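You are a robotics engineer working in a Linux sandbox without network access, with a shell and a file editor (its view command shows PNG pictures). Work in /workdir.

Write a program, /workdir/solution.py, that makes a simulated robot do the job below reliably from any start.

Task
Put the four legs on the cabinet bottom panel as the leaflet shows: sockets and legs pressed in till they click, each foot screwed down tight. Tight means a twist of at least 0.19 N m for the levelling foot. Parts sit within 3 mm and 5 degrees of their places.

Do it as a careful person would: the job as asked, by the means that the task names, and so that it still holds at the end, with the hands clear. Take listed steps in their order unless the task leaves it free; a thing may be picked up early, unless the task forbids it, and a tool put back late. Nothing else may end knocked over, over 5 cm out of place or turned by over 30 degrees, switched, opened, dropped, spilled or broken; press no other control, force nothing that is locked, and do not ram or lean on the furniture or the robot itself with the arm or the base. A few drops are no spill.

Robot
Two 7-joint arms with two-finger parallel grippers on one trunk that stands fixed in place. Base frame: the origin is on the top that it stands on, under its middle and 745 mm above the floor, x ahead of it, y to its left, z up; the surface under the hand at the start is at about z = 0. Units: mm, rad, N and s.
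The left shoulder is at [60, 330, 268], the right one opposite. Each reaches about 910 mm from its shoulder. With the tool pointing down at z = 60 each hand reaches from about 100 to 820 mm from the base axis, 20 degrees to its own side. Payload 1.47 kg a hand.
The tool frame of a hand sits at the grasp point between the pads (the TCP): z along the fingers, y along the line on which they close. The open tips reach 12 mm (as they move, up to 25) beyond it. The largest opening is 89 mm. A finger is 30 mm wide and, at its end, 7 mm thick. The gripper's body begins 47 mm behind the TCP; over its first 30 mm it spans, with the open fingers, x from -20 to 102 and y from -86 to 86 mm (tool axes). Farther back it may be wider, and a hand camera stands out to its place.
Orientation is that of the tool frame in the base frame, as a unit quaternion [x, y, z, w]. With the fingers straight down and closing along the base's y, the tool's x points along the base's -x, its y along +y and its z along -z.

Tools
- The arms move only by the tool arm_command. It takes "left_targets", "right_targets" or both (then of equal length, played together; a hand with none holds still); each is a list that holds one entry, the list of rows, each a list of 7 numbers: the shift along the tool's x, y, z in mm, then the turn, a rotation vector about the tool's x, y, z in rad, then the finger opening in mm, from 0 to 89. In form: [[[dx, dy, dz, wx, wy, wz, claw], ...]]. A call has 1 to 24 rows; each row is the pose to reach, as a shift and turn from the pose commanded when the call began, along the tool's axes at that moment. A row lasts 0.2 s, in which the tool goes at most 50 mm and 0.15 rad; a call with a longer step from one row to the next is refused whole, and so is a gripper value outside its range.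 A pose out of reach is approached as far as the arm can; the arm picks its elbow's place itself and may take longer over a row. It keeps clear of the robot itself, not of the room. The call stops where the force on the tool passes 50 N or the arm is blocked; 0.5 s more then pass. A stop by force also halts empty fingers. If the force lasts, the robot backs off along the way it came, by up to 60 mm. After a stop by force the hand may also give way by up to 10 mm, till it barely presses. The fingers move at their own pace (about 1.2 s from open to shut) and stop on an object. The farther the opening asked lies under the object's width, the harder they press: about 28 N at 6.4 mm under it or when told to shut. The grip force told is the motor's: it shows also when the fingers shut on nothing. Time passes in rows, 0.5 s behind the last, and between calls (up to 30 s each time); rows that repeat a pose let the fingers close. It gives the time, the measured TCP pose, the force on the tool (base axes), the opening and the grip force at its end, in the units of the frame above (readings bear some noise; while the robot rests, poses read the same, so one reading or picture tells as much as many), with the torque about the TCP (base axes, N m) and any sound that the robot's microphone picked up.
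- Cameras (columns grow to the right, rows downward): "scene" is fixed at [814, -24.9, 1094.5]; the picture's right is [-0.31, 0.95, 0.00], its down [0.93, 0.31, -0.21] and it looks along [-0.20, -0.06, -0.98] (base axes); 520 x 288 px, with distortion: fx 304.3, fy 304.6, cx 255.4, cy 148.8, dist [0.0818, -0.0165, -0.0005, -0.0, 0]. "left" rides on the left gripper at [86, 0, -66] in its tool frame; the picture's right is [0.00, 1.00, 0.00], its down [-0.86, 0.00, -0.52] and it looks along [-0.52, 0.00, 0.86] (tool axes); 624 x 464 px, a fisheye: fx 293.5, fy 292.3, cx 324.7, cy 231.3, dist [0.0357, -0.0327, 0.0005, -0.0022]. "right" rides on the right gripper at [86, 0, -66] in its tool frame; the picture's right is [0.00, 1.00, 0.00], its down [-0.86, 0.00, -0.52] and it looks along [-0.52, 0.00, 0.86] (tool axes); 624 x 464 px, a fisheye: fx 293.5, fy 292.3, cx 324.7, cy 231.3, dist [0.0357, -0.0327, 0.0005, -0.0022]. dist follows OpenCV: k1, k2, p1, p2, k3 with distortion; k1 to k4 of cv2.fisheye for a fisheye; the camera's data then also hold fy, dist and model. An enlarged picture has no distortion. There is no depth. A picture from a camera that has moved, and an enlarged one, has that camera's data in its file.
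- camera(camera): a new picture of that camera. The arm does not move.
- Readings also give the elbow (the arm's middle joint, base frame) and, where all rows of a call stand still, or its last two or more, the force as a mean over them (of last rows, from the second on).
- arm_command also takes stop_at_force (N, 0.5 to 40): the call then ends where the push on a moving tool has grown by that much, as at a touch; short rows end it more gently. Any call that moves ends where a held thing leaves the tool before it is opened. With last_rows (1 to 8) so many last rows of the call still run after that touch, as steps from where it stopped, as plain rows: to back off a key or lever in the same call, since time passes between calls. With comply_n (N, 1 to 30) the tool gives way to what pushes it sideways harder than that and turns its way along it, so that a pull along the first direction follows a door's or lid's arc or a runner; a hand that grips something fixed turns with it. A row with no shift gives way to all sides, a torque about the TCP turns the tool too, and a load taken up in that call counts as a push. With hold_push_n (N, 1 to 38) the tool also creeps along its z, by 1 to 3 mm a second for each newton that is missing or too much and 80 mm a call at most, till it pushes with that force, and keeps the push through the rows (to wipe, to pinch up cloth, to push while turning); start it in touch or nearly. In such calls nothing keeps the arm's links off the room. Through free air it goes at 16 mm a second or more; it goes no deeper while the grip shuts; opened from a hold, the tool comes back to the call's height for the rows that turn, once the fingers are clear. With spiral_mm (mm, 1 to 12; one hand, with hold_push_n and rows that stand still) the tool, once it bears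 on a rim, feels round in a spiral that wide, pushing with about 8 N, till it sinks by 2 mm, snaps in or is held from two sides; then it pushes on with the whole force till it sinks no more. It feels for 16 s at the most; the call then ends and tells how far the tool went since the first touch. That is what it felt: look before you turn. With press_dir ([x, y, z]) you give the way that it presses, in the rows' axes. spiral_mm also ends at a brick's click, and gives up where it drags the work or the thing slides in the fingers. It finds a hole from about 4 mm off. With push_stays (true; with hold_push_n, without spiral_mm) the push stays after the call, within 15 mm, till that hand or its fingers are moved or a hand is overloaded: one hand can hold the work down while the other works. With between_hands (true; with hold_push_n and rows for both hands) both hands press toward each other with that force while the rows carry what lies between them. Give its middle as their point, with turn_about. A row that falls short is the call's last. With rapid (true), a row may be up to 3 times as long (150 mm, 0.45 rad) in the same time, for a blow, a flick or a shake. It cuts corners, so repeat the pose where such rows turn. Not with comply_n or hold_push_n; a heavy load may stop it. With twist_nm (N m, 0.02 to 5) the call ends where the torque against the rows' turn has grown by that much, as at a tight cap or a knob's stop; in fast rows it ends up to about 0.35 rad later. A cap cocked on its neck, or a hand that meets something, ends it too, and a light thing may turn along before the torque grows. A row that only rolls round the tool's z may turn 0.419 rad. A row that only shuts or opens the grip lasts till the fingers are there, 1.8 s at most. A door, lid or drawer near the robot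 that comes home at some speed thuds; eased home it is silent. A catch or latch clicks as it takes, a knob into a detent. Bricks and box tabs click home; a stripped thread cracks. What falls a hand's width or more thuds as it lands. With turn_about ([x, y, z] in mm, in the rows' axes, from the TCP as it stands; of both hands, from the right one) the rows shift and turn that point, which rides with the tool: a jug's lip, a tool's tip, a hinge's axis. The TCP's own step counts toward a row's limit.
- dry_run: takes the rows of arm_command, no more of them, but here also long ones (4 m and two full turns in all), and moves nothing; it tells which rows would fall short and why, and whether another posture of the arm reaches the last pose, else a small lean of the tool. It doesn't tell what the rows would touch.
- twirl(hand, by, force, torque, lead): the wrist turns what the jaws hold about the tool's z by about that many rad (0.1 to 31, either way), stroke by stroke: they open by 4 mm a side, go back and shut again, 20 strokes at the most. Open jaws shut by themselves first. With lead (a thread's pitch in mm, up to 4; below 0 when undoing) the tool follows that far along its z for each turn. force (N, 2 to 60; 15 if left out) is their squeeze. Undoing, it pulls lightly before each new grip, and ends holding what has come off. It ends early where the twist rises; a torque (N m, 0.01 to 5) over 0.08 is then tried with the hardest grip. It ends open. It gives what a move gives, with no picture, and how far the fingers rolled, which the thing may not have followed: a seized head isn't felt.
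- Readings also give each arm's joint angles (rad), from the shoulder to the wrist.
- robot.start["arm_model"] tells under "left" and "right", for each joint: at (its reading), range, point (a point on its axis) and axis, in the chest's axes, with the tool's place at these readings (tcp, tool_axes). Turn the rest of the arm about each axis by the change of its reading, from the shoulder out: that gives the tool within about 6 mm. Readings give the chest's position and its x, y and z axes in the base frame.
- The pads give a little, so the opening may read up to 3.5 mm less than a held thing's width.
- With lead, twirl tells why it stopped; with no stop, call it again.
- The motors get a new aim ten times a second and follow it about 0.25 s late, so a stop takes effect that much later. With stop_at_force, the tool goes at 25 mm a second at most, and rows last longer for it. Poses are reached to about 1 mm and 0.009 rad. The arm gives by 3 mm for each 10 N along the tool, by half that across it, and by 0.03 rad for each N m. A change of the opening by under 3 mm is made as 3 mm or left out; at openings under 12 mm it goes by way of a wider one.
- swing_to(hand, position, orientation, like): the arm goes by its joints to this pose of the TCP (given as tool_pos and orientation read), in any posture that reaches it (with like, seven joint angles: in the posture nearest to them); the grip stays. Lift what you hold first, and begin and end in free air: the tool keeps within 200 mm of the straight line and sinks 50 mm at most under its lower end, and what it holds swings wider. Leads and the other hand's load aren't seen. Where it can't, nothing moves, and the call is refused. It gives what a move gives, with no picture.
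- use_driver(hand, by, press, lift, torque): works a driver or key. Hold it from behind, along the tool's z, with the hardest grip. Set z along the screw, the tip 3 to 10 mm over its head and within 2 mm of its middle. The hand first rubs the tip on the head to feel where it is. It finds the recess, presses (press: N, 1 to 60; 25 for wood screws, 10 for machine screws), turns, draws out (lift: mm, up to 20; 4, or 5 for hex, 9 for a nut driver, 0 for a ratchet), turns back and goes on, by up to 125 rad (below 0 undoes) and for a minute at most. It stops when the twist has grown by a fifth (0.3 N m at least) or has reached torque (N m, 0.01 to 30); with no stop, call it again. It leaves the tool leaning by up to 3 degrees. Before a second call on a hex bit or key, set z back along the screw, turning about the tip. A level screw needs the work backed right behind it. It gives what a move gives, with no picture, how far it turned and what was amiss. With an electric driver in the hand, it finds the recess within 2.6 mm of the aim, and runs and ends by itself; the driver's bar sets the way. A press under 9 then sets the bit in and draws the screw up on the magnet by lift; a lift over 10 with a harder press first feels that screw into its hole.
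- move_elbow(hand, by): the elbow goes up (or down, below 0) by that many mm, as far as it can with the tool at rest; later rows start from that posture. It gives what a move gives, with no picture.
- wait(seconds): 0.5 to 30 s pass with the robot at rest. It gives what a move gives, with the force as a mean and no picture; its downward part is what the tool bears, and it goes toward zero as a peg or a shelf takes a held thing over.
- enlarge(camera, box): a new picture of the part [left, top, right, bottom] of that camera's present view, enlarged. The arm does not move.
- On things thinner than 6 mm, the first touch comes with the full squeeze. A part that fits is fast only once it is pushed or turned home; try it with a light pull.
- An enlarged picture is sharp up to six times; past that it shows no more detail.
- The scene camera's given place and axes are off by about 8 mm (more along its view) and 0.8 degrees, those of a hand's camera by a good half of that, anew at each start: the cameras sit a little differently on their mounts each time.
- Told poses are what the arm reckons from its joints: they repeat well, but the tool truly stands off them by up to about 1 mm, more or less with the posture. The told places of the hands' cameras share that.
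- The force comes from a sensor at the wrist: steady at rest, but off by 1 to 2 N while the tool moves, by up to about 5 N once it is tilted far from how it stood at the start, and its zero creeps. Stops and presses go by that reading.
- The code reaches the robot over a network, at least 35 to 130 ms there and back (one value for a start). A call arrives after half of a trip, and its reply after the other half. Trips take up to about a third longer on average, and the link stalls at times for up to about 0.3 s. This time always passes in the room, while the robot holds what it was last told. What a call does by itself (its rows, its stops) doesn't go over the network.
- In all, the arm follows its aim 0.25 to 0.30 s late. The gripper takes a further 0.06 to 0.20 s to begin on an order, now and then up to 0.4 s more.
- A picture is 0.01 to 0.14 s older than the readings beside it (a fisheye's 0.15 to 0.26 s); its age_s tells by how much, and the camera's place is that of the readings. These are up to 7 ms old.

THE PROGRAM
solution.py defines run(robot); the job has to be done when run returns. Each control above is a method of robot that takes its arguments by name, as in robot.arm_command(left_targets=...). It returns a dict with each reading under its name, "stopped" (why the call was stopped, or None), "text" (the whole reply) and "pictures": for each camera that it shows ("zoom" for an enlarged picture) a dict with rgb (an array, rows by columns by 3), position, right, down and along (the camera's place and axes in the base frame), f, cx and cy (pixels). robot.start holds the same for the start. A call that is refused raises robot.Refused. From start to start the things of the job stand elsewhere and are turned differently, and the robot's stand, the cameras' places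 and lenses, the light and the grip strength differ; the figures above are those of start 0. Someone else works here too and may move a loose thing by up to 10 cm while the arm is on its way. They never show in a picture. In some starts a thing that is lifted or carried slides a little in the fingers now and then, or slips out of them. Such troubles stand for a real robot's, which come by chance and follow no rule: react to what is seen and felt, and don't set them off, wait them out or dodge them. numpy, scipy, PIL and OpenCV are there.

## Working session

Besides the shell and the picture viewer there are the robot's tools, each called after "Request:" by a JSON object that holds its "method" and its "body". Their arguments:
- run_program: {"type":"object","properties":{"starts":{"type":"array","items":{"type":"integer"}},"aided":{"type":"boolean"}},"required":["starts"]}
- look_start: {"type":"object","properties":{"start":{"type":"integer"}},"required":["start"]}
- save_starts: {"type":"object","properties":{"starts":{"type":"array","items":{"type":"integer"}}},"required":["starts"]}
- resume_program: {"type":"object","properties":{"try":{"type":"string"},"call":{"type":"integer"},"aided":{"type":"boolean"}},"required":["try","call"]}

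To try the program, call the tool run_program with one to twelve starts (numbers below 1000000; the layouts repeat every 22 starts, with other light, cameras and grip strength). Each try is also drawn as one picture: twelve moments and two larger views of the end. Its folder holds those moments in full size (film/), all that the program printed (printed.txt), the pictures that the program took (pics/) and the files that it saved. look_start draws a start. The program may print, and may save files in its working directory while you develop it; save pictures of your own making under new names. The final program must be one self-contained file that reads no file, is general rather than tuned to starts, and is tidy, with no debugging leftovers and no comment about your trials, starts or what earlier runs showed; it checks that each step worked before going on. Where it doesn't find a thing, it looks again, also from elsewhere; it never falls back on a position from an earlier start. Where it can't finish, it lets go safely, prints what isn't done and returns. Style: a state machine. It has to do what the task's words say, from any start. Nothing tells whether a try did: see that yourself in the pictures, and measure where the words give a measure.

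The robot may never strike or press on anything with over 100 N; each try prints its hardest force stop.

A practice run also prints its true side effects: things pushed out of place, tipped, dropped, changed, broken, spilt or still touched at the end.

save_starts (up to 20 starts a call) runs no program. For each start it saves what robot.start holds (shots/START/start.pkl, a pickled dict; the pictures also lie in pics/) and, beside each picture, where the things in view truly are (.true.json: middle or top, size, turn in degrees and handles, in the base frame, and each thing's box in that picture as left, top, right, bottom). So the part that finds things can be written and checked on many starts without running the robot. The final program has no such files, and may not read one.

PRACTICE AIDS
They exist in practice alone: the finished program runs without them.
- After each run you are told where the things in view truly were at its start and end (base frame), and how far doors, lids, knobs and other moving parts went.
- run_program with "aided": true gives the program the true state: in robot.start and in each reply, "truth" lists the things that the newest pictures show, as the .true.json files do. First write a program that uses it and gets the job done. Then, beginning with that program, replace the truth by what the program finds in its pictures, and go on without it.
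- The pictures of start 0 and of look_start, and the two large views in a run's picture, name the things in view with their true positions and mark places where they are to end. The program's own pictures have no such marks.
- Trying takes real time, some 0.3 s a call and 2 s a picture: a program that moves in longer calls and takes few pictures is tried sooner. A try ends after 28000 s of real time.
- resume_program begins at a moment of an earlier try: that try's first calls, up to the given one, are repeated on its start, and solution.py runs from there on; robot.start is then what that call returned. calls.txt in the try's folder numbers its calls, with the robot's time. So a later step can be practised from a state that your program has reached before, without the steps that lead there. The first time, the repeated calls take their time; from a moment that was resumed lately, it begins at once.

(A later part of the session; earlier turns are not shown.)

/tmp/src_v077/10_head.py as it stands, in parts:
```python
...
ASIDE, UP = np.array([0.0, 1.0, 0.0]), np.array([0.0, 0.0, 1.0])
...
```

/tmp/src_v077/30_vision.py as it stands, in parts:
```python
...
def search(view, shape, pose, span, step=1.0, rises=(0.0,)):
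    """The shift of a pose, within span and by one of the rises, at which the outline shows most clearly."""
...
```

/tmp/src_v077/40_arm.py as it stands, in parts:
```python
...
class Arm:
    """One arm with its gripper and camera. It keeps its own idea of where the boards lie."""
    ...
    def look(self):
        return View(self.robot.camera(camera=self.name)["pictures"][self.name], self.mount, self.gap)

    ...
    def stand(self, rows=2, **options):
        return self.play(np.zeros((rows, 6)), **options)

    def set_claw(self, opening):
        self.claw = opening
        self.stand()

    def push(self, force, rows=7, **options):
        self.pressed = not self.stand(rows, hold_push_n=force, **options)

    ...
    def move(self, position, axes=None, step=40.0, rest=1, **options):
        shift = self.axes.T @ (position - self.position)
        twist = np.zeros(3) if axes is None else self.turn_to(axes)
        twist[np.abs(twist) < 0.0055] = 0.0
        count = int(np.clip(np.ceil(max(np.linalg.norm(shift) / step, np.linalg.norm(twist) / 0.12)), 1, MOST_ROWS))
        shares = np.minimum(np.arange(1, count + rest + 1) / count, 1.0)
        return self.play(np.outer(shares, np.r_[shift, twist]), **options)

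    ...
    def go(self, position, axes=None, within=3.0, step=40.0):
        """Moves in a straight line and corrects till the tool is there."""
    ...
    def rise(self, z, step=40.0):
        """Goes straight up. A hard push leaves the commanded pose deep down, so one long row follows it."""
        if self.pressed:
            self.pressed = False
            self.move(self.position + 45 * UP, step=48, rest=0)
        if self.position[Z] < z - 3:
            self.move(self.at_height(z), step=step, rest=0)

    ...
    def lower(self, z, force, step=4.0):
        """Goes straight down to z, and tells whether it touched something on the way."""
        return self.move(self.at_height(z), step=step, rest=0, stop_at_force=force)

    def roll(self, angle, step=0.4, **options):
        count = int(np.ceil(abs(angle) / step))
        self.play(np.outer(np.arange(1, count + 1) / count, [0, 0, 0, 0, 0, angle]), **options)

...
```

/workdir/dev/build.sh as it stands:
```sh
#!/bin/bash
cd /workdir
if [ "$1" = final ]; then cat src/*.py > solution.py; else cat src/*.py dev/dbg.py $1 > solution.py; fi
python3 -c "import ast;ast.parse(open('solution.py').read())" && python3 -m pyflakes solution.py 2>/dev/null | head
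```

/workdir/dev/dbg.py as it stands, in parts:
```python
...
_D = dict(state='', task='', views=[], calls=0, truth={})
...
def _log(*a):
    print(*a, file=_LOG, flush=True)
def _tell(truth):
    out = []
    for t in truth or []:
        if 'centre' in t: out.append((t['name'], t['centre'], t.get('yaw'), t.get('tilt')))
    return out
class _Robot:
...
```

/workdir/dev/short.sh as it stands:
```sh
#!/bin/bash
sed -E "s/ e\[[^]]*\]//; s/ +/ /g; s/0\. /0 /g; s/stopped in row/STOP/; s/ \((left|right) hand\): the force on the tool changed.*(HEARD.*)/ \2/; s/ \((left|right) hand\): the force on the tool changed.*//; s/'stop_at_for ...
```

```bash
cd /workdir; cat runs/*/log.txt | grep -o "HEARD.*" | sort | uniq -c | sort -rn | head -20; cat > /tmp/ly.py <<'EOF'
import re,glob,sys
import numpy as np
tot=0
for f in sorted(glob.glob('runs/0[5-9]*/log.txt')):
    if int(f[5:8])<56: continue
    last={}; states=[]; heard=[]
    for l in open(f):
        if re.match('[A-Z_]+ the',l): states.append(l.split()[0]); task=l.strip().split(' ',1)[1]; tot+= l.startswith('SET_FOOT')
        m=re.search('#(\d+).*HEARD (.*)',l)
        if m: heard.append((m[1],m[2]))
        m=re.search(r"#(\d+) look.*\('cabinet leg', \[([^]]*)\], ([-\d.]+), (\d+)\)",l)
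        if m:
            p=np.array(m[2].split(','),float)
            if abs(p[2]-79)<2.5:
                k=tuple((p[:2]/40).round())
                y=float(m[3])
                if k in last and abs(y-last[k][0])>1.5:
                    print(f[5:-8],task,'#',last[k][3],m[1],last[k][0],'->',y,states[last[k][1]-1:][:6],heard[last[k][2]:][:4])
                if k not in last and abs(y-90)>2.5: print(f[5:-8],task,'first',y)
                last[k]=(y,len(states),len(heard),m[1])
print(tot)
EOF
python /tmp/ly.py 2>/dev/null | cut -c1-200
```

```text
    802 HEARD snap
    117 HEARD thud
     88 HEARD pop
      3 HEARD thud, thud
      2 HEARD thud, thud, thud
056_start22 the far right leg first 51.0
056_start22 the near right foot # 725 760 90.0 -> 65.0 ['SET_FOOT', 'SCREW', 'TIGHTEN'] []
056_start23 the near left foot # 689 700 90.0 -> 88.0 ['TIGHTEN', 'TIGHTEN'] [('693', 'pop'), ('694', 'snap')]
056_start24 the near left leg first 84.0
058_start104 the near right leg first 97.0
058_start106 the far left foot # 259 300 90.0 -> 63.0 ['SET_FOOT', 'SCREW', 'TIGHTEN'] []
058_start107 the far right foot # 415 458 90.0 -> 20.0 ['SET_FOOT', 'SCREW', 'TIGHTEN'] []
058_start62 the near right foot # 511 553 90.0 -> 86.0 ['SET_FOOT', 'SCREW', 'TIGHTEN'] [('548', 'pop'), ('549', 'snap')]
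059_start50 the near right foot # 550 563 90.0 -> 86.0 ['TIGHTEN', 'TIGHTEN'] [('556', 'pop'), ('557', 'snap')]
059_start52 the far left leg first 82.0
060_start100 the near right foot # 484 525 90.0 -> 78.0 ['SET_FOOT', 'SCREW', 'TIGHTEN'] []
060_start102 the far right foot # 450 465 90.0 -> 88.0 ['TIGHTEN', 'TIGHTEN'] [('458', 'pop'), ('459', 'snap')]
060_start102 the far right foot # 475 492 88.0 -> 85.0 ['TIGHTEN', 'TIGHTEN'] [('485', 'pop'), ('486', 'snap')]
060_start43 the near left foot # 382 396 90.0 -> 87.0 ['TIGHTEN', 'TIGHTEN'] [('389', 'pop'), ('390', 'snap')]
060_start43 the far right foot # 430 469 90.0 -> 79.0 ['SET_FOOT', 'SCREW', 'TIGHTEN'] []
060_start50 the far left foot # 306 319 90.0 -> 87.0 ['TIGHTEN', 'TIGHTEN'] [('312', 'pop'), ('313', 'snap')]
060_start50 the near right foot # 585 603 90.0 -> 88.0 ['TIGHTEN', 'TIGHTEN'] [('596', 'pop'), ('597', 'snap')]
060_start52 the far right leg first 97.0
060_start52 the near right leg first 82.0
063_start102 the near left foot # 375 447 90.0 -> 78.0 ['SET_FOOT', 'SCREW', 'RECOVER', 'VERIFY'] []
063_start102 the near left foot # 447 522 78.0 -> 110.0 ['VERIFY', 'SCREW', 'RECOVER', 'VERIFY'] []
063_start102 the near left foot # 522 594 110.0 -> 114.0 ['VERIFY', 'SCREW', 'RECOVER', 'VERIFY'] []
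063_start102 the near left foot # 594 668 114.0 -> 45.0 ['VERIFY', 'SCREW', 'RECOVER', 'VERIFY'] []
063_start102 the near left foot # 668 740 45.0 -> 79.0 ['VERIFY', 'SCREW', 'RECOVER', 'VERIFY'] []
063_start102 the near left foot # 740 815 79.0 -> -22.0 ['VERIFY', 'SCREW', 'RECOVER', 'VERIFY'] []
063_start102 the near left foot # 815 888 -22.0 -> -89.0 ['VERIFY', 'SCREW', 'RECOVER', 'VERIFY'] []
063_start102 the near left foot # 888 960 -89.0 -> 176.0 ['VERIFY', 'SCREW', 'RECOVER', 'VERIFY'] []
063_start102 the near left foot # 960 1033 176.0 -> 163.0 ['VERIFY', 'SCREW', 'RECOVER', 'VERIFY'] []
063_start102 the near left foot # 1033 1110 163.0 -> 135.0 ['VERIFY', 'SCREW', 'RECOVER', 'VERIFY'] []
063_start102 the near left foot # 1110 1180 135.0 -> 36.0 ['VERIFY', 'SCREW', 'RECOVER', 'VERIFY'] []
063_start102 the near left foot # 1180 1251 36.0 -> 39.0 ['VERIFY', 'SCREW', 'RECOVER', 'VERIFY'] []
063_start202 the far left leg first 96.0
063_start202 the far left foot # 272 349 96.0 -> -62.0 ['SET_FOOT', 'SCREW', 'RECOVER', 'VERIFY'] []
063_start202 the far left foot # 349 419 -62.0 -> -96.0 ['VERIFY', 'SCREW', 'RECOVER', 'VERIFY'] []
063_start202 the far left foot # 419 491 -96.0 -> -26.0 ['VERIFY', 'SCREW', 'RECOVER', 'VERIFY'] []
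063_start202 the far left foot # 491 562 -26.0 -> 80.0 ['VERIFY', 'SCREW', 'RECOVER', 'VERIFY'] []
063_start202 the far left foot # 562 637 80.0 -> 90.0 ['VERIFY', 'SCREW', 'RECOVER', 'VERIFY'] []
063_start202 the far left foot # 637 711 90.0 -> 63.0 ['VERIFY', 'SCREW', 'RECOVER', 'VERIFY'] []
063_start202 the far left foot # 711 783 63.0 -> 20.0 ['VERIFY', 'SCREW', 'RECOVER', 'VERIFY'] []
063_start202 the far left foot # 783 857 20.0 -> 116.0 ['VERIFY', 'SCREW', 'RECOVER', 'VERIFY'] []
063_start202 the far left foot # 857 926 116.0 -> 71.0 ['VERIFY', 'SCREW', 'RECOVER', 'VERIFY'] []
063_start202 the far left foot # 926 1001 71.0 -> 64.0 ['VERIFY', 'SCREW', 'RECOVER', 'VERIFY'] []
063_start202 the far left foot # 1001 1075 64.0 -> 62.0 ['VERIFY', 'SCREW', 'RECOVER', 'VERIFY'] []
063_start202 the far left foot # 1075 1146 62.0 -> -57.0 ['VERIFY', 'SCREW', 'RECOVER', 'VERIFY'] []
063_start206 the far left foot # 278 353 90.0 -> -5.0 ['SET_FOOT', 'SCREW', 'RECOVER', 'VERIFY'] []
063_start206 the far left foot # 353 425 -5.0 -> 21.0 ['VERIFY', 'SCREW', 'RECOVER', 'VERIFY'] []
063_start206 the far left foot # 425 498 21.0 -> 160.0 ['VERIFY', 'SCREW', 'RECOVER', 'VERIFY'] []
063_start206 the far left foot # 498 568 160.0 -> -52.0 ['VERIFY', 'SCREW', 'RECOVER', 'VERIFY'] []
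063_start206 the far left foot # 568 640 -52.0 -> -158.0 ['VERIFY', 'SCREW', 'RECOVER', 'VERIFY'] []
063_start206 the far left foot # 640 713 -158.0 -> -28.0 ['VERIFY', 'SCREW', 'RECOVER', 'VERIFY'] []
063_start206 the far left foot # 713 785 -28.0 -> -172.0 ['VERIFY', 'SCREW', 'RECOVER', 'VERIFY'] []
063_start206 the far left foot # 785 852 -172.0 -> 45.0 ['VERIFY', 'SCREW', 'RECOVER', 'VERIFY'] []
063_start206 the far left foot # 852 924 45.0 -> -137.0 ['VERIFY', 'SCREW', 'RECOVER', 'VERIFY'] []
063_start206 the far left foot # 924 992 -137.0 -> 72.0 ['VERIFY', 'SCREW', 'RECOVER', 'VERIFY'] []
063_start206 the far left foot # 992 1059 72.0 -> 173.0 ['VERIFY', 'SCREW', 'RECOVER', 'VERIFY'] []
063_start206 the far left foot # 1059 1132 173.0 -> -102.0 ['VERIFY', 'SCREW', 'RECOVER', 'VERIFY'] []
064_start102 the near left foot # 390 431 90.0 -> 88.0 ['SET_FOOT', 'SCREW', 'TIGHTEN'] [('426', 'pop'), ('427', 'snap')]
064_start102 the far right foot # 474 516 90.0 -> 68.0 ['ALIGN', 'SCREW', 'TIGHTEN'] []
064_start202 the near left leg first 84.0
064_start202 the far left foot # 319 334 90.0 -> 87.0 ['TIGHTEN', 'TIGHTEN'] [('328', 'pop'), ('329', 'snap')]
064_start202 the near left foot # 375 411 84.0 -> 82.0 ['SET_FOOT', 'SCREW', 'TIGHTEN'] [('406', 'pop'), ('407', 'snap')]
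065_start207 the near left leg first -77.0
065_start30 the far right leg first 85.0
065_start41 the near right leg first -111.0
065_start41 the far left foot # 554 566 90.0 -> 87.0 ['TIGHTEN', 'TIGHTEN'] [('559', 'pop'), ('560', 'snap')]
065_start41 the far right foot # 800 836 91.0 -> 28.0 ['SET_FOOT', 'SCREW', 'TIGHTEN'] []
065_start41 the far right foot # 838 870 28.0 -> 32.0 ['TIGHTEN', 'RESEAT_LEG', 'SCREW', 'RESEAT_LEG', 'SCREW', 'RECOVER'] [('857', 'pop')]
065_start41 the near right foot # 891 929 -111.0 -> -125.0 ['SET_FOOT', 'SCREW', 'TIGHTEN'] []
065_start56 the near right leg first 31.0
074_start207 the far right leg first -166.0
080_start313 the near right foot # 510 550 90.0 -> 20.0 ['SET_FOOT', 'SCREW', 'TIGHTEN'] []
080_start314 the far left leg first 94.0
080_start314 the near left foot # 352 391 90.0 -> 73.0 ['SET_FOOT', 'SCREW', 'TIGHTEN'] []
080_start314 the near left foot # 397 411 73.0 -> 70.0 ['TIGHTEN', 'TIGHTEN'] [('404', 'pop'), ('405', 'snap')]
080_start314 the near left foot # 417 427 70.0 -> 68.0 ['TIGHTEN', 'TIGHTEN'] [('421', 'pop'), ('422', 'snap')]
080_start314 the near right foot # 565 602 90.0 -> 78.0 ['SET_FOOT', 'SCREW', 'TIGHTEN'] []
080_start317 the far right leg first 85.0
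161
```

```bash
cd /workdir; for f in $(ls runs/*/log.txt); do n=$(grep -E "n[0-9]+ \[ *-?0\. +-?0\. +-?0\. +-?0\. +-?0\. +-?[0-9.]+ +(2|3|4)[0-9]\. *\].*hold_push_n': (np.float64\()?([5-9]|[1-3][0-9])" $f | grep -vc "n[0-9]* \[ *0\. *0\. *0\. *0\. *0\. *0\. "); [ $n -gt 0 ] && echo $f $n; done; ls runs | sed 's/_start.*//' | uniq -c | awk '{printf "%s:%s ", $2,$1}'; cat dev/reseat.py; cat dev/t_head.py | head -40
```

```text
runs/036_start27/log.txt 8
003:1 004:1 005:1 006:1 007:1 008:3 009:1 010:1 011:1 012:1 013:1 014:1 015:1 016:1 017:1 018:1 019:1 020:1 021:1 022:1 023:1 024:1 025:1 026:1 027:1 028:1 029:1 030:1 031:1 032:4 033:6 034:1 035:1 036:1 037:1 038:1 039:1 040:6 041:8 042:1 043:1 044:1 045:1 046:1 047:1 048:1 049:1 050:10 051:4 052:1 053:4 054:4 055:6 056:4 057:6 058:10 059:4 060:6 061:11 062:2 063:4 064:4 065:4 066:1 067:1 068:1 069:1 070:1 071:1 072:1 073:1 074:1 075:1 076:6 077:11 078:1 079:1 080:12 

_t0 = Job.tighten
_forced = set()
def _t1(self):
    s = _t0(self)
    if self.task not in _forced and self.task.end * self.arm.side < 0:
        _forced.add(self.task); _log('FORCED RESEAT')
        return State.RESEAT_LEG
    return s
Job.tighten = _t1
def run(robot):
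    b=Bot(robot); h='left'; b.claw[h]=0
    T=(565.7,94.3)
    def tr():
        r=robot.camera(camera='right')
        print('   TRUE',[(t['name'][-4:],t['centre'],t['yaw'],t['tilt']) for t in r['truth'] if np.hypot(t['centre'][0]-T[0],t['centre'][1]-T[1])<40], r.get('heard'))
    def rows(l,tag,d=(0,0,0),**kw):
        r=b.upd(robot.arm_command(left_targets=[[[*map(float,np.round(d,1)),0,0,float(a),float(c)] for a,c in l]],**kw))
        print(tag,r['time_s'],r[h+'_tool_pos'],'F',r[h+'_force'],'T',r[h+'_wrist_torque'],r[h+'_finger_gap'],'j7',r['left_joint angles'][6],(r['stopped'] or '')[:50],r.get('heard'))
        return r
    def raw(l,tag,**kw):
        r=b.upd(robot.arm_command(left_targets=[[[*map(float,x)] for x in l]],**kw))
        print(tag,r['time_s'],r[h+'_tool_pos'],'F',r[h+'_force'],'T',r[h+'_wrist_torque'],r[h+'_finger_gap'],'j7',r['left_joint angles'][6],(r['stopped'] or '')[:50],r.get('heard'))
        return r
```

```bash
cd /workdir; for r in 035 036 037 038 039; do echo "=== $r"; cat runs/${r}_start27/printed.txt | head -30 | cut -c1-200; done; grep -n "hold_push" runs/036_start27/log.txt | dev/short.sh 200 | head -20
```

```text
=== 035
heard pop   # 19
=== 036
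heard pop   # 19
=== 037
heard pop   # 1
=== 038
y [402.8  94.6 200.5] [402.8  94.6 200.5] [0. 6.] -0.553
y [402.8  94.6 200.5] [402.8  94.6 200.5] [0. 6.] -0.553
y [402.8  94.6 200.5] [402.8  94.6 200.5] [0. 6.] -0.553
y [402.8  93.  200.3] [402.8  93.1 200.2] [0. 6.] -0.557
y [402.8  93.1 200.2] [402.8  93.1 200.2] [0. 6.] -0.557
y [402.8  93.1 200.2] [402.8  93.1 200.2] [0. 6.] -0.557
y [402.8  93.1 200.2] [402.8  93.1 200.2] [0. 6.] -0.557
y [402.8  93.1 200.2] [402.8  93.1 200.2] [0. 6.] -0.557
y [402.8  93.1 200.2] [402.8  93.1 200.2] [0. 6.] -0.557
y [402.8  93.1 200.2] [402.8  93.1 200.2] [0. 6.] -0.557
-y [402.8  93.1 200.2] [402.8  93.1 200.2] [0. 6.] -0.557
-y [402.8  93.1 200.2] [402.8  93.1 200.2] [0. 6.] -0.557
-y [402.8  93.1 200.2] [402.8  93.1 200.2] [0. 6.] -0.557
-y [402.8  93.1 200.2] [402.8  93.1 200.2] [0. 6.] -0.557
-y [402.8  93.1 200.2] [402.8  93.1 200.2] [0. 6.] -0.557
-y [402.8  93.1 200.2] [402.8  93.1 200.2] [0. 6.] -0.557
rx [402.8  93.1 200.2] [402.8  93.1 200.2] [0. 6.] -0.557
rx [402.9  93.4 200.3] [402.9  93.5 200.2] [ 0. 12.] -0.564
rx [402.9  93.4 200.2] [402.9  93.4 200.2] [ 0. 12.] -0.564
rx [402.9  93.4 200.2] [402.9  93.4 200.2] [ 0. 12.] -0.564
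rx [402.9  93.3 200.2] [402.9  93.3 200.2] [-2. 24.] -0.576
rx [402.9  93.3 200.2] [402.9  93.3 200.2] [-2. 24.] -0.576
-rx [402.9  93.3 200.2] [402.9  93.3 200.2] [-2. 24.] -0.576
-rx [402.9  93.3 200.2] [402.9  93.3 200.2] [-2. 24.] -0.576
-rx [402.9  93.5 200.1] [402.9  93.5 200.2] [ 0. 12.] -0.564
-rx [402.9  93.5 200.2] [402.9  93.5 200.2] [ 0. 12.] -0.564
-rx [402.9  93.5 200.2] [402.9  93.5 200.2] [ 0. 12.] -0.564
-rx [402.9  93.5 200.2] [402.9  93.5 200.2] [ 0. 12.] -0.564
z [402.9  93.5 200.2] [402.9  93.5 200.2] [ 0. 12.] -0.564
z [402.8  93.5 199.4] [402.8  93.5 199.5] [ 0. 10.] -0.564
=== 039
away y [403.1  94.5 200.5] [0. 6.] -0.555
away y [402.2  94.  200.3] [0. 6.] -0.555
away y [402.7  93.8 200.2] [0. 6.] -0.555
away y [402.7  93.6 200.7] [0. 6.] -0.557
away y [402.7  93.4 200.8] [0. 6.] -0.557
away y [402.8  93.  199.8] [0. 6.] -0.557
away y [402.6  93.1 200.2] [0. 6.] -0.557
away y [402.8  92.6 200.3] [0. 6.] -0.559
away y [402.9  92.6 200.4] [0. 6.] -0.559
away y [402.7  92.5 200.5] [0. 6.] -0.559
away y [402.7  92.3 200.5] [0. 6.] -0.56
away y [402.9  91.8 199.8] [0. 6.] -0.56
away z [403.   91.8 200.5] [0. 6.] -0.56
away z [402.7  92.  200.6] [0. 6.] -0.56
away z [402.2  91.1 200.4] [0. 6.] -0.562
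away z [402.9  91.2 200.3] [0. 6.] -0.562
away z [403.   91.2 200.2] [0. 6.] -0.562
away z [402.3  90.2 200.2] [0. 6.] -0.564
away z [402.2  90.4 200.3] [0. 6.] -0.564
away z [402.7  90.2 200.7] [0. 6.] -0.564
away z [402.9  90.2 200.5] [0. 6.] -0.564
away z [402.9  90.3 200.5] [0. 6.] -0.564
away z [402.1  89.7 200.3] [0. 6.] -0.565
away z [402.5  89.3 200.7] [0. 6.] -0.567
away x [402.9  89.4 200.6] [0. 6.] -0.567
away x [402.8  90.4 200.3] [0. 6.] -0.565
away x [403.3  90.5 200.1] [0. 6.] -0.565
away x [403.   90.6 200.4] [0. 6.] -0.564
away x [403.   90.8 200.2] [0. 6.] -0.564
away x [402.6  91.2 200. ] [0. 6.] -0.562
5: #5 484.3 l n4 [ 0 0 0 0 0 0 38.] {push: 4, 'comply_n': 1} -> [402.8, 94.0, 174.4] tilt[0 4] F[-1.6, 0.3, 4.6] T[0.04, 0.03, -0.02] g38.5 j7 0.56 
6: #6 485.6 l n4 [ 0 0 0 0 0 0 38.] {push: 8, 'comply_n': 1} -> [402.7, 94.0, 174.3] tilt[2 4] F[-1.6, 0.0, 7.7] T[0.07, 0.06, -0.01] g38.5 j7 0.56 
7: #7 487.0 l n4 [ 0 0 0 0 0 0 38.] {push: 12, 'comply_n': 1} -> [402.9, 94.2, 174.3] tilt[-2 0] F[-2.4, -0.1, 12.7] T[0.11, 0.06, 0.01] g38.9 j7 0.56 
8: #8 487.8 l n1 [ 0 0 0 0 0 0.08 38. ] {push: 12, 'comply_n': 1} -> [402.6, 94.1, 174.3] tilt[2 2] F[0.2, -0.5, 11.4] T[0.07, -0.01, 0.12] g38.9 j7 0.49 
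9: #9 488.5 l n1 [ 0 0 0 0 0 0.08 38. ] {push: 12, 'comply_n': 1} -> [402.6, 94.3, 174.2] tilt[2 2] F[0.4, -0.5, 11.3] T[0.09, -0.01, 0.18] g38.9 j7 0.41 
10: #10 489.4 l n1 [ 0 0 0 0 0 0.08 38. ] {push: 12, 'comply_n': 1} -> [402.6, 94.3, 174.2] tilt[0 4] F[-1.0, 0.4, 12.2] T[0.1, 0.05, 0.22] g38.9 j7 0.34 
11: #11 490.8 l n1 [ 0 0 0 0 0 0.08 38. ] {push: 12, 'comply_n': 1} -> [403.1, 94.4, 173.5] tilt[2 2] F[1.8, -1.6, 8.6] T[0.01, -0.01, -0.01] g38.5 j7 0.25 
12: #12 492.1 l n1 [ 0 0 0 0 0 0.08 38. ] {push: 12, 'comply_n': 1} -> [403.1, 94.2, 174.6] tilt[-1 -4] F[-0.6, -0.1, 11.7] T[0.05, -0.01, 0.18] g33.5 j7 0.16 
13: #13 493.4 l n1 [ 0 0 0 0 0 0.08 38. ] {push: 12, 'comply_n': 1} -> [403.4, 93.9, 174.3] tilt[-1 -4] F[-1.3, 0.0, 14.8] T[0.06, 0.12, 0.01] g34.6 j7 0.08 
14: #14 495.3 l n4 [ 0 0 0 0 0 0.4 38. ] {push: 12, 'comply_n': 1} -> [402.9, 93.9, 173.3] tilt[-5 -6] F[0.5, -1.8, 9.3] T[0.02, -0.01, -0.02] g40.7 j7 -0.32 
15: #15 496.7 l n4 [ 0 0 0 0 0 0 38.] {push: 1, 'comply_n': 1} -> [401.6, 95.3, 174.6] tilt[-9 4] F[1.4, 0.5, 2.9] T[0.08, -0.12, 0.02] g38.2 j7 -0.31 
19: #19 502.5 l n6 [ 0 0 0 0 0 0 38.] {push: 15, 'comply_n': 1} -> [404.3, 94.2, 173.9] tilt[-5 4] F[-1.5, 1.1, 15.8] T[0.06, 0.02, 0.0] g38.5 j7 -0.31 HEARD pop
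20: #20 504.3 l n6 [ 0 0 0 0 0 0.6 38. ] {push: 15, 'comply_n': 1} -> [404.6, 95.2, 173.8] tilt[-6 0] F[-0.7, 0.5, 15.4] T[0.14, -0.05, 0.09] g38.5 j7 -0.91 
21: #21 505.6 l n4 [ 0 0 0 0 0 0 38.] {push: 1, 'comply_n': 1} -> [402.7, 96.3, 175.1] tilt[-9 2] F[1.1, -1.2, 3.0] T[0.04, -0.08, -0.01] g37.4 j7 -0.91 
```

```bash
cd /workdir; for r in 066 067 068 069 070 071 072; do echo "=== $r"; cat runs/${r}_start41/printed.txt | head -24 | cut -c1-190; done
```

```text
=== 066
  #1 1166.5 l n2 [ 4.3   4.06  3.93 -0.02  0.02  0.   68.  ]  -> [406.1, 44.8, 194.9] tilt[2 0] F[-0.3, -0.2, 0.2] T[0.04, -0.05, 0.0] g68.0 j7 0.67 e[0.26 -0.04 0.42]  
  #2 1167.5 l n2 [ 0.17  0.4  13.9   0.    0.    0.   68.  ]  -> [406.0, 43.8, 181.3] tilt[2 0] F[-0.5, -0.3, 0.5] T[0.06, -0.08, 0.01] g68.0 j7 0.68 e[0.27 -0.02 0.42]  
  #3 1168.9 l n4 [ 0.3 -0.6  0.3  0.   0.   0.  68. ]  -> [406.8, 44.8, 181.0] tilt[2 0] F[-0.3, -0.2, 0.2] T[0.03, -0.06, 0.01] g68.4 j7 0.68 e[0.26 -0.02 0.42]  
  #4 1171.1 l n8 [-0.06  0.   30.7   0.    0.    0.   68.  ] {'stop_at_force': 3} -> [406.4, 45.1, 149.4] tilt[2 0] F[-0.4, -0.3, 0.3] T[0.04, -0.07, 0.0] g68.0 j7 0.70 e[0.27 0.03 0.42]  
  #5 1172.5 l n4 [-0.1  0.7 -0.9  0.   0.   0.  68. ]  -> [406.4, 43.5, 151.1] tilt[2 0] F[-0.6, -0.2, 0.2] T[0.03, -0.09, 0.01] g68.4 j7 0.70 e[0.27 0.03 0.43]  
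  #6 1174.0 l n4 [-0.11 -0.9   0.8   0.    0.    0.   68.  ]  -> [406.3, 44.9, 149.7] tilt[2 0] F[-0.5, -0.2, 0.5] T[0.03, -0.09, 0.0] g68.4 j7 0.70 e[0.27 0.03 0.42]  
  #7 1175.4 l n2 [ 0.  0.  0.  0.  0.  0. 60.]  -> [406.3, 44.9, 149.7] tilt[2 0] F[-0.4, -0.1, 0.6] T[0.02, -0.08, 0.01] g60.4 j7 0.70 e[0.27 0.03 0.42]  
  #8 1176.4 l n2 [ 0.  0.  0.  0.  0.  0. 57.]  -> [406.3, 44.9, 149.7] tilt[2 0] F[-0.2, -0.1, 0.8] T[0.02, -0.04, 0.0] g57.2 j7 0.70 e[0.27 0.03 0.42]  
  #9 1177.8 l n2 [0. 0. 0. 0. 0. 0. 0.]  -> [406.5, 44.7, 150.8] tilt[2 0] F[-0.5, -0.2, 3.0] T[0.08, -0.02, 0.0] g54.8 j7 0.70 e[0.27 0.03 0.42]  
  #10 1179.8 l n7 [0. 0. 0. 0. 0. 0. 0.] {'hold_push_n': 16, 'comply_n': 1.5} -> [408.0, 43.9, 150.3] tilt[2 8] F[-1.1, 1.0, 15.7] T[0.16, 0.0, 0.0] g54.8 j7 0.71 e[0.27 0.04 0.42]  
  #11 1181.9 l n7 [0. 0. 0. 0. 0. 0. 0.] {'hold_push_n': 23, 'comply_n': 1.5} -> [406.7, 43.9, 148.8] tilt[4 8] F[-1.2, 0.2, 21.0] T[-0.01, -0.19, 0.0] g54.8 j7 0.71 e[0.27 0.04 0.42]  
  #12 1183.9 l n7 [0. 0. 0. 0. 0. 0. 0.] {'hold_push_n': 30, 'comply_n': 1.5} -> [407.0, 44.2, 146.8] tilt[6 4] F[-0.6, -0.4, 28.4] T[0.02, -0.02, -0.03] g54.8 j7 0.71 e[0.27 0.04 0.42]  
  #13 1185.9 l n7 [0. 0. 0. 0. 0. 0. 0.] {'hold_push_n': 37, 'comply_n': 1.5} -> [407.1, 44.3, 131.9] tilt[2 4] F[-0.6, -0.5, 28.8] T[0.05, -0.03, -0.03] g55.6 j7 0.71 e[0.27 0.07 0.42]  
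  #14 1188.2 l n2 [ 0.  0.  0.  0.  0.  0. 75.]  -> [406.4, 44.7, 132.3] tilt[0 6] F[0.1, -0.3, 0.5] T[0.04, 0.0, -0.01] g75.2 j7 0.71 e[0.27 0.07 0.42]  
  #15 1189.0 l n1 [ -0.    -0.27 -45.     0.     0.     0.    75.  ]  -> [401.0, 48.5, 159.5] tilt[-16  12] F[-0.4, 0.0, 0.1] T[0.01, -0.07, -0.01] g75.2 j7 0.68 e[0.27 0.01 0.42]  
  #16 1190.0 l n2 [ -0.97  -0.72 -60.49   0.     0.     0.    75.  ]  -> [401.5, 48.9, 220.9] tilt[-14  12] F[-0.3, -0.2, 0.2] T[0.02, -0.06, -0.01] g75.2 j7 0.65 e[0.27 -0.07 0.41]  

=== 067
=== 068
=== 069
=== 070
=== 071
heard pop   # 6
=== 072
snap
```

```bash
cd /workdir; for r in 067 068 069 070 071 072; do echo "=== $r"; awk '/^def _first_way/{p=1} p' runs/${r}_start41/solution.py | tail -n +8 | cut -c1-170 | head -28; echo "--"; cat runs/${r}_start41/log.txt | dev/short.sh 170 | head -16; done
```

```text
=== 067


def run(robot):
    arm = Arm(_Robot(robot), 'left'); _D['job'] = None
    def tr():
        r = arm.robot.camera(camera='left'); _log('   TRUE', [t for t in _tell(r['truth']) if abs(t[1][0]-405) < 9 and abs(t[1][1]-45) < 9])
    def twist():
        for _ in range(4): arm.roll(0.05)
    arm.claw = 68.0
    arm.go([406.3, 44.4, 195], facing(0), within=1.0)
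    arm.go([406.3, 44.4, 181], facing(0), within=.5)
    arm.lower(150.3, 3)
    arm.go([406.3, 44.4, 150.3], within=.5)
    tr()
    for o in (60., 57., 0.): arm.set_claw(o)
    twist(); tr()
    for f, kw in ((16, dict(comply_n=1.5)), (23, dict(comply_n=1.5)), (28, dict(comply_n=1.5))):
        arm.push(f, **kw); tr()
        if arm.clicked: break
    arm.set_claw(75.); tr()
    arm.rise(200); tr()
    arm.go([406.3, 44.4, 181], facing(0), within=.5)
    arm.lower(149.5, 3)
    arm.go([406.3, 44.4, 149.5], within=.5)
    for o in (60., 57., 0.): arm.set_claw(o)
    twist(); tr()
    arm.move(arm.position + 10 * UP, step=1, stop_at_force=6); tr()
    arm.set_claw(75.); tr()
--
 #1 1166.5 l n2 [ 4.3 4.06 3.93 -0.02 0.02 0 68. ] -> [406.3, 44.7, 195.1] tilt[2 0] F[-0.5, -0.1, 0.3] T[0.01, -0.07, 0.0] g68.4 j7 0.67 
 #2 1167.5 l n2 [-0.03 0.3 14.1 0 0 0 68. ] -> [405.9, 43.9, 181.4] tilt[2 0] F[-0.3, -0.1, 0.6] T[0.02, -0.06, 0.01] g68.4 j7 0.68 
 #3 1169.7 l n8 [-0.06 0 31.1 0 0 0 68. ] {saf: 3} -> [405.9, 44.5, 149.3] tilt[2 0] F[-0.2, -0.2, 0.3] T[0.03, -0.05, 0.01] g68.4 j7 0.70 
 TRUE [('leg', [405.0, 45.0, 80.0], 91.0, 0), ('foot', [405.0, 45.0, 130.0], 31.0, 0)]
 #5 1171.2 l n2 [ 0 0 0 0 0 0 60.] -> [405.7, 44.2, 150.1] tilt[2 0] F[-0.2, -0.5, 0.8] T[0.08, -0.04, 0.0] g60.0 j7 0.70 
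 #6 1172.2 l n2 [ 0 0 0 0 0 0 57.] -> [405.6, 44.2, 150.0] tilt[2 0] F[-0.4, -0.2, 0.6] T[0.04, -0.07, 0.0] g57.2 j7 0.70 
 #7 1173.7 l n2 [0 0 0 0 0 0 0.] -> [405.8, 44.1, 150.2] tilt[2 0] F[-0.8, 0.1, 3.2] T[0.07, -0.04, 0.0] g55.2 j7 0.70 
 #8 1174.5 l n1 [0 0 0 0 0 0.05 0 ] -> [406.0, 44.0, 150.2] tilt[2 0] F[-0.6, 0.3, 3.2] T[0.04, -0.04, 0.0] g55.2 j7 0.65 
 #9 1175.3 l n1 [0 0 0 0 0 0.05 0 ] -> [406.1, 44.0, 150.2] tilt[2 2] F[-0.9, 0.2, 3.0] T[0.07, -0.05, 0.01] g55.2 j7 0.60 
 #10 1176.1 l n1 [0 0 0 0 0 0.05 0 ] -> [406.2, 43.9, 150.2] tilt[0 2] F[-0.8, 0.5, 2.9] T[0.04, -0.01, 0.0] g55.2 j7 0.56 
 #11 1176.9 l n1 [0 0 0 0 0 0.05 0 ] -> [406.3, 43.6, 150.3] tilt[0 2] F[-0.9, 0.6, 3.1] T[0.02, -0.02, 0.01] g55.2 j7 0.51 
 TRUE [('leg', [406.0, 44.0, 80.0], 79.0, 0), ('foot', [406.0, 44.0, 130.0], 20.0, 0)]
 #13 1179.0 l n7 [0 0 0 0 0 0 0.] {push: 16, 'comply_n': 1.5} -> [408.0, 43.1, 149.9] tilt[-2 4] F[-1.2, 1.4, 15.4] T[0.09, -0.01, 0.0] g55.2 j7 0.50 
 TRUE [('leg', [407.0, 44.0, 80.0], 79.0, 1), ('foot', [408.0, 44.0, 130.0], 20.0, 1)]
 #15 1181.1 l n7 [0 0 0 0 0 0 0.] {push: 23, 'comply_n': 1.5} -> [407.5, 42.8, 148.7] tilt[5 6] F[-2.8, 1.6, 23.8] T[-0.04, -0.06, 0.0] g55.2 j7 0.51 
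 TRUE [('leg', [406.0, 44.0, 79.0], 79.0, 1), ('foot', [407.0, 43.0, 129.0], 20.0, 1)]
=== 068


def run(robot):
    arm = Arm(_Robot(robot), 'left'); _D['job'] = None
    def tr():
        r = arm.robot.camera(camera='left'); _log('   TRUE', [t for t in _tell(r['truth']) if abs(t[1][0]-405) < 9 and abs(t[1][1]-45) < 9])
    def twist():
        for _ in range(3): arm.roll(0.05)
    arm.claw = 68.0
    arm.go([406.3, 44.4, 195], facing(0), within=1.0)
    arm.go([406.3, 44.4, 181], facing(0), within=.5)
    arm.lower(150.3, 3)
    arm.go([406.3, 44.4, 150.3], within=.5)
    tr()
    for o in (60., 57., 0.): arm.set_claw(o)
    for lift in (0, 4, 8, 14):
        if lift:
            arm.move(arm.position + lift * UP, step=2); tr()
            arm.lower(148, 4, step=2)
        arm.push(23, rows=10); tr()
        if arm.clicked: break
    arm.set_claw(75.); tr()
    arm.rise(200); tr()
--
 #1 1166.5 l n2 [ 4.3 4.06 3.93 -0.02 0.02 0 68. ] -> [406.3, 44.7, 195.1] tilt[2 0] F[-0.5, -0.1, 0.3] T[0.01, -0.07, 0.0] g68.4 j7 0.67 
 #2 1167.5 l n2 [-0.03 0.3 14.1 0 0 0 68. ] -> [405.9, 43.9, 181.4] tilt[2 0] F[-0.3, -0.1, 0.6] T[0.02, -0.06, 0.01] g68.4 j7 0.68 
 #3 1169.7 l n8 [-0.06 0 31.1 0 0 0 68. ] {saf: 3} -> [405.9, 44.5, 149.3] tilt[2 0] F[-0.2, -0.2, 0.3] T[0.03, -0.05, 0.01] g68.4 j7 0.70 
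 TRUE [('leg', [405.0, 45.0, 80.0], 91.0, 0), ('foot', [405.0, 45.0, 130.0], 31.0, 0)]
 #5 1171.2 l n2 [ 0 0 0 0 0 0 60.] -> [405.7, 44.2, 150.1] tilt[2 0] F[-0.2, -0.5, 0.8] T[0.08, -0.04, 0.0] g60.0 j7 0.70 
 #6 1172.2 l n2 [ 0 0 0 0 0 0 57.] -> [405.6, 44.2, 150.0] tilt[2 0] F[-0.4, -0.2, 0.6] T[0.04, -0.07, 0.0] g57.2 j7 0.70 
 #7 1173.7 l n2 [0 0 0 0 0 0 0.] -> [405.8, 44.1, 150.2] tilt[2 0] F[-0.8, 0.1, 3.2] T[0.07, -0.04, 0.0] g55.2 j7 0.70 
 #8 1176.3 l n10 [0 0 0 0 0 0 0.] {push: 23} -> [408.6, 42.7, 148.7] tilt[14 2] F[-3.9, 3.7, 21.7] T[0.3, -0.03, 0.01] g54.8 j7 0.71 
 TRUE [('leg', [407.0, 44.0, 79.0], 91.0, 2), ('foot', [408.0, 43.0, 129.0], 32.0, 2)]
 #10 1177.6 l n3 [ 0.06 -0.01 -4. 0 0 0 0 ] -> [408.5, 43.0, 148.7] tilt[12 -2] F[-2.5, 1.9, 16.2] T[0.17, -0.07, 0.0] g54.8 j7 0.71 
 TRUE [('leg', [407.0, 44.0, 79.0], 91.0, 1), ('foot', [408.0, 43.0, 129.0], 32.0, 1)]
 #12 1178.5 l n1 [-0.01 -0 0.7 0 0 0 0 ] {saf: 4} -> [408.5, 43.0, 148.7] tilt[12 -2] F[-2.5, 2.0, 16.3] T[0.15, -0.07, 0.0] g54.8 j7 0.71 
 #13 1181.1 l n10 [0 0 0 0 0 0 0.] {push: 23} -> [409.1, 42.5, 148.7] tilt[12 0] F[-4.9, 3.8, 23.2] T[0.24, 0.08, 0.0] g54.8 j7 0.71 
 TRUE [('leg', [407.0, 43.0, 79.0], 91.0, 2), ('foot', [409.0, 43.0, 129.0], 32.0, 2)]
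 #15 1183.0 l n6 [ 0.1 -0 -8. 0 0 0 0 ] -> [408.3, 43.3, 148.7] tilt[14 -6] F[0.0, -0.2, 8.5] T[-0.02, -0.26, -0.01] g54.8 j7 0.70 
 TRUE [('leg', [407.0, 44.0, 79.0], 91.0, 1), ('foot', [408.0, 44.0, 129.0], 32.0, 1)]
=== 069


def run(robot):
    arm = Arm(_Robot(robot), 'left'); _D['job'] = None
    def tr():
        r = arm.robot.camera(camera='left'); _log('   TRUE', [t for t in _tell(r['truth']) if abs(t[1][0]-405) < 9 and abs(t[1][1]-45) < 9])
    for lift in (3, 7, 14, 26):
        arm.claw = 68.0
        arm.go([406.0, 44.4, 195], facing(0), within=1.0)
        arm.go([406.0, 44.4, 181], facing(0), within=.5)
        arm.lower(150.3, 3)
        arm.go([406.0, 44.4, 150.3], within=.5)
        for o in (60., 57., 0.): arm.set_claw(o)
        arm.move(arm.position + lift * UP, step=2); tr()
        arm.lower(148, 4, step=2)
        arm.push(23, comply_n=1.5)
        if not arm.clicked: arm.push(28, comply_n=1.5)
        tr()
        arm.set_claw(75.)
        arm.rise(200); tr()
        if arm.clicked: break
--
 #1 1166.5 l n2 [ 4. 4.06 3.94 -0.02 0.02 0 68. ] -> [406.1, 44.8, 194.8] tilt[2 0] F[-0.3, -0.2, 0.2] T[0.04, -0.05, 0.0] g68.0 j7 0.67 
 #2 1167.5 l n2 [-0.13 0.4 13.8 0 0 0 68. ] -> [405.5, 43.9, 181.4] tilt[2 0] F[-0.5, -0.3, 0.6] T[0.05, -0.09, 0.01] g68.0 j7 0.68 
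 #3 1169.7 l n8 [-0.06 0 31.1 0 0 0 68. ] {saf: 3} -> [405.9, 44.1, 149.8] tilt[2 0] F[-0.2, -0.2, 0.6] T[0.03, -0.04, 0.01] g68.0 j7 0.70 
 #4 1170.9 l n2 [ 0 0 0 0 0 0 60.] -> [406.0, 44.0, 149.8] tilt[2 0] F[-0.6, -0.1, 0.7] T[0.02, -0.1, 0.01] g60.0 j7 0.70 
 #5 1172.0 l n2 [ 0 0 0 0 0 0 57.] -> [405.9, 44.0, 149.8] tilt[2 0] F[-0.1, -0.2, 0.7] T[0.02, -0.04, 0.01] g57.2 j7 0.70 
 #6 1173.9 l n2 [0 0 0 0 0 0 0.] -> [406.0, 44.0, 150.0] tilt[2 0] F[-0.5, -0.1, 0.8] T[0.02, -0.09, 0.01] g55.2 j7 0.70 
 #7 1175.2 l n3 [ 0.01 -0 -3. 0 0 0 0 ] -> [405.8, 43.8, 152.9] tilt[2 0] F[-0.3, -0.3, -0.3] T[0.05, -0.06, 0.0] g55.2 j7 0.70 
 TRUE [('leg', [405.0, 44.0, 83.0], 91.0, 0), ('foot', [405.0, 44.0, 133.0], 31.0, 0)]
 #9 1176.6 l n3 [-0.01 0 4.9 0 0 0 0 ] {saf: 4} -> [405.7, 43.9, 149.9] tilt[2 0] F[-0.3, 0.1, 0.9] T[0.01, -0.05, 0.0] g55.2 j7 0.70 STOP 3
 #10 1178.7 l n7 [0 0 0 0 0 0 0.] {push: 23, 'comply_n': 1.5} -> [408.2, 42.7, 148.3] tilt[8 4] F[-2.8, 2.4, 23.0] T[0.05, -0.16, 0.01] g54.8 j7 0.71 
 #11 1180.7 l n7 [0 0 0 0 0 0 0.] {push: 28, 'comply_n': 1.5} -> [406.6, 43.3, 147.4] tilt[12 0] F[-1.7, 1.1, 27.9] T[0.06, -0.04, -0.01] g54.8 j7 0.71 
 TRUE [('leg', [406.0, 44.0, 78.0], 91.0, 0), ('foot', [406.0, 44.0, 128.0], 32.0, 0)]
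 #13 1182.8 l n2 [ 0 0 0 0 0 0 75.] -> [406.4, 43.6, 147.6] tilt[10 2] F[-0.6, -0.1, 0.4] T[0.02, -0.1, 0.0] g74.4 j7 0.71 
 #14 1183.6 l n1 [ 0.45 -0.09 -45. 0 0 0 75. ] -> [401.5, 47.8, 174.7] tilt[-6 10] F[-0.3, -0.1, 0.3] T[0.03, -0.05, 0.0] g74.4 j7 0.68 
 #15 1184.4 l n1 [ -0.15 -0.25 -25.3 0 0 0 75. ] -> [401.7, 47.5, 200.9] tilt[-6 10] F[0.2, -0.1, 0.4] T[0.02, 0.01, 0.01] g74.4 j7 0.67 
 TRUE [('leg', [406.0, 44.0, 79.0], 91.0, 0), ('foot', [406.0, 44.0, 129.0], 32.0, 0)]
=== 070


def run(robot):
    arm = Arm(_Robot(robot), 'left'); _D['job'] = None
    def tr():
        r = arm.robot.camera(camera='left'); _log('   TRUE', [t for t in _tell(r['truth']) if abs(t[1][0]-405) < 9 and abs(t[1][1]-45) < 9])
    for claw, dy in ((0., 0.), (20., 0.), (70., 38.5)):
        arm.set_claw(claw)
        arm.go([405.5, 44.4 + dy, 195], facing(0), within=1.0)
        arm.go([405.5, 44.4 + dy, 183], facing(0), within=.5)
        arm.lower(160, 2, step=1)
        for f in (10, 18, 26, 36):
            arm.push(f, comply_n=1.0)
            if arm.clicked: break
        tr()
        try: arm.rise(200)
        except Setback as e: _log(e)
        tr()
        if arm.clicked: break
--
 #1 1167.3 l n2 [0 0 0 0 0 0 0.] -> [402.1, 48.5, 199.1] tilt[-22 18] F[-0.4, -0.1, 0.4] T[0.01, -0.08, 0.0] g0.0 j7 0.67 
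 #2 1168.3 l n2 [ 3.51 4.16 3.95 -0.02 0.02 0 0 ] -> [405.3, 44.2, 194.9] tilt[2 0] F[-0.1, -0.3, 0.5] T[0.05, -0.02, 0.0] g0.0 j7 0.67 
 #3 1169.3 l n2 [ 0.18 -0.2 11.9 0 0 0 0 ] -> [405.3, 44.8, 183.2] tilt[2 0] F[-0.5, -0.1, 0.3] T[0.02, -0.08, 0.01] g0.0 j7 0.68 
 #4 1171.7 l n22 [-0.05 0 23.2 0 0 0 0 ] {saf: 2} -> [406.0, 44.1, 175.6] tilt[2 0] F[-0.5, -0.4, 1.3] T[0.07, -0.06, 0.0] g0.0 j7 0.68 STOP 9
 #5 1173.7 l n7 [0 0 0 0 0 0 0.] {push: 10, 'comply_n': 1.0} -> [406.5, 43.4, 175.4] tilt[-2 -4] F[-0.5, 0.6, 10.4] T[0.12, -0.07, 0.0] g0.0 j7 0.68 
 #6 1175.8 l n7 [0 0 0 0 0 0 0.] {push: 18, 'comply_n': 1.0} -> [407.7, 42.8, 175.0] tilt[-8 -4] F[-0.9, 0.1, 18.3] T[0.1, -0.01, 0.0] g0.0 j7 0.68 
 #7 1177.8 l n7 [0 0 0 0 0 0 0.] {push: 26, 'comply_n': 1.0} -> [407.0, 43.6, 173.7] tilt[-8 2] F[-1.4, 0.9, 25.8] T[0.06, -0.17, 0.0] g0.0 j7 0.69 
 #8 1179.8 l n7 [0 0 0 0 0 0 0.] {push: 36, 'comply_n': 1.0} -> [406.3, 44.1, 173.9] tilt[ 0 -6] F[0.7, -0.7, 33.9] T[0.07, -0.1, 0.0] g0.0 j7 0.68 
 TRUE [('leg', [406.0, 44.0, 78.0], 91.0, 0), ('foot', [406.0, 44.0, 128.0], 32.0, 0)]
 #10 1180.8 l n1 [ 0 0.27 -45. 0 0 0 0 ] -> [400.1, 48.6, 196.0] tilt[-26 14] F[-0.2, -0.4, 0.7] T[0.06, -0.06, -0.01] g0.0 j7 0.67 
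 #11 1181.6 l n1 [-0.1 -0.06 -4. 0 0 0 0 ] -> [399.7, 48.6, 200.2] tilt[-28 16] F[-0.4, -0.2, 0.6] T[0.04, -0.08, -0.01] g0.0 j7 0.67 
 TRUE [('leg', [406.0, 45.0, 80.0], 91.0, 0), ('foot', [406.0, 45.0, 130.0], 32.0, 0)]
 #13 1183.3 l n2 [ 0 0 0 0 0 0 20.] -> [399.8, 48.5, 200.2] tilt[-26 16] F[-0.2, -0.4, 0.5] T[0.06, -0.04, -0.01] g20.0 j7 0.67 
 #14 1184.3 l n2 [ 5.84 4.17 4.98 -0.02 0.03 0 20 ] -> [405.5, 44.5, 195.6] tilt[-4 0] F[-0.4, 0.0, 0.6] T[0.0, -0.08, 0.0] g20.0 j7 0.67 
 #15 1185.3 l n2 [ 0.05 0.1 12.6 0 0 0 20 ] -> [405.5, 44.2, 182.2] tilt[-4 0] F[-0.3, -0.3, 0.5] T[0.03, -0.05, 0.0] g20.0 j7 0.68 
 #16 1187.7 l n22 [ 0.09 -0 22.2 0 0 0 20 ] {saf: 2} -> [406.2, 44.1, 176.5] tilt[-4 0] F[-0.7, -0.1, 1.1] T[0.03, -0.11, 0.01] g20.0 j7 0.68 STOP 9
=== 071


def run(robot):
    arm = Arm(_Robot(robot), 'left'); _D['job'] = None
    def tr():
        r = arm.robot.camera(camera='left'); _log('   TRUE', [t for t in _tell(r['truth']) if abs(t[1][0]-405) < 9 and abs(t[1][1]-45) < 9])
    arm.claw = 38.
    arm.rise(195); arm.face(0.)
    for i, claw in enumerate((38., 0., 0.)):
        arm.set_claw(claw)
        arm.go([405.5, 44.4, 195], facing(0), within=1.0)
        arm.go([405.5, 44.4, 187], facing(0), within=.5)
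        arm.lower(165, 2, step=1)
        if i == 0: arm.push(26, rows=10)
        else:
            for f in (18, 26, 33):
                arm.push(f, comply_n=1.0)
                if arm.clicked: break
        tr()
        try: arm.rise(200)
        except Setback as e: _log(e)
        tr()
        if arm.clicked: break
--
 #1 1119.3 l n1 [ -0.05 0.01 -12.1 0 0 0 38. ] -> [404.7, 43.8, 195.1] tilt[ 2 -4] F[-0.5, -0.2, 0.1] T[0.04, -0.09, -0.01] g38.4 j7 2.35 
 #2 1120.9 l n5 [ 0 0 0 0 0 1.67 38. ] -> [405.0, 43.9, 194.7] tilt[-4 -8] F[-0.8, -0.4, 0.6] T[0.06, -0.13, 0.0] g38.4 j7 0.67 
 #3 1121.9 l n2 [ 0 0 0 0 0 0 38.] -> [404.9, 43.8, 194.8] tilt[-4 -8] F[-0.7, -0.2, 0.5] T[0.04, -0.12, 0.0] g38.4 j7 0.67 
 #4 1123.0 l n2 [ 0.63 -0.66 7.79 0.01 0 0 38. ] -> [406.0, 44.0, 186.8] tilt[ 0 -2] F[-0.5, -0.4, 0.1] T[0.06, -0.09, 0.0] g38.4 j7 0.68 
 #5 1126.3 l n22 [ 0 -0.04 21.8 0 0 0 38. ] {saf: 2} -> [406.4, 44.3, 175.8] tilt[0 0] F[-0.5, -0.2, 1.1] T[0.04, -0.08, 0.0] g38.4 j7 0.69 STOP 14
 #6 1129.5 l n10 [ 0 0 0 0 0 0 38.] {push: 26} -> [408.4, 43.3, 174.7] tilt[0 0] F[-3.7, 3.3, 21.8] T[0.39, 0.17, -0.01] g40.8 j7 0.69 HEARD pop
 TRUE [('leg', [406.0, 44.0, 78.0], 90.0, 0), ('foot', [407.0, 44.0, 130.0], -159.0, 0)]
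 #8 1130.7 l n1 [ 0 0 -45. 0 0 0 38.] -> [406.0, 44.0, 207.0] tilt[-2 2] F[-0.5, -0.3, 0.6] T[0.05, -0.08, 0.0] g37.6 j7 0.68 STOP 1 (left hand): the held thing left the 
STOP 1 (left hand): the held thing left the tool; the commanded pose is now the measured one
 TRUE [('leg', [406.0, 44.0, 79.0], 90.0, 0), ('foot', [406.0, 44.0, 130.0], -159.0, 0)]
=== 072


def run(robot):
    arm = Arm(_Robot(robot), 'left'); _D['job'] = None
    def tr():
        r = arm.robot.camera(camera='left'); _log('   TRUE', [t for t in _tell(r['truth']) if abs(t[1][0]-405) < 9 and abs(t[1][1]-45) < 9])
    arm.claw = 38.
    arm.pressed = True
    try: arm.rise(200)
    except Setback as e: _log(e)
    tr()
    print(arm.last_sound)
--
 #1 1163.4 l n1 [ 0.09 -0.09 -45. 0 0 0 38. ] -> [405.3, 44.7, 205.7] tilt[ 2 -8] F[-0.4, -0.3, 0.4] T[0.04, -0.07, 0.0] g38.0 j7 0.66 STOP 1 (left hand): the held thing 
STOP 1 (left hand): the held thing left the tool; the commanded pose is now the measured one
 TRUE [('leg', [406.0, 44.0, 79.0], 90.0, 0), ('foot', [406.0, 44.0, 129.0], 30.0, 0)]
```

```bash
cd /workdir; cat > /tmp/exp1.py <<'EOF'

def run(robot):
    arm = Arm(_Robot(robot), 'right'); _D['job'] = None
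    def tr():
        r = arm.robot.camera(camera='right'); _log('   TRUE', [t for t in _tell(r['truth']) if abs(t[1][0]-405) < 9 and abs(t[1][1]+245) < 9])
    print([t for t in robot.camera(camera='right')['truth'] if abs(t['centre'][0]-405)<9 and abs(t['centre'][1]+245)<9])
    arm.claw = 38.
    arm.stand(10); tr()
    arm.go([405.7, -244.5, 183], within=.8)
    arm.lower(170, 1.5, step=1); tr()
    arm.push(3); tr()
    arm.push(6); tr()
    arm.move(arm.position + 8 * UP, step=4); tr()
    arm.claw = 68.
    arm.go([405.7, -244.5, 183], within=.8)
    arm.lower(149.5, 3); tr()
    for o in (60., 57., 0.): arm.set_claw(o)
    tr()
    for _ in range(3): arm.roll(0.05)
    tr()
    arm.set_claw(75.); tr()
    arm.rise(200); tr()
EOF
dev/build.sh /tmp/exp1.py
```

```text
(no output)
```

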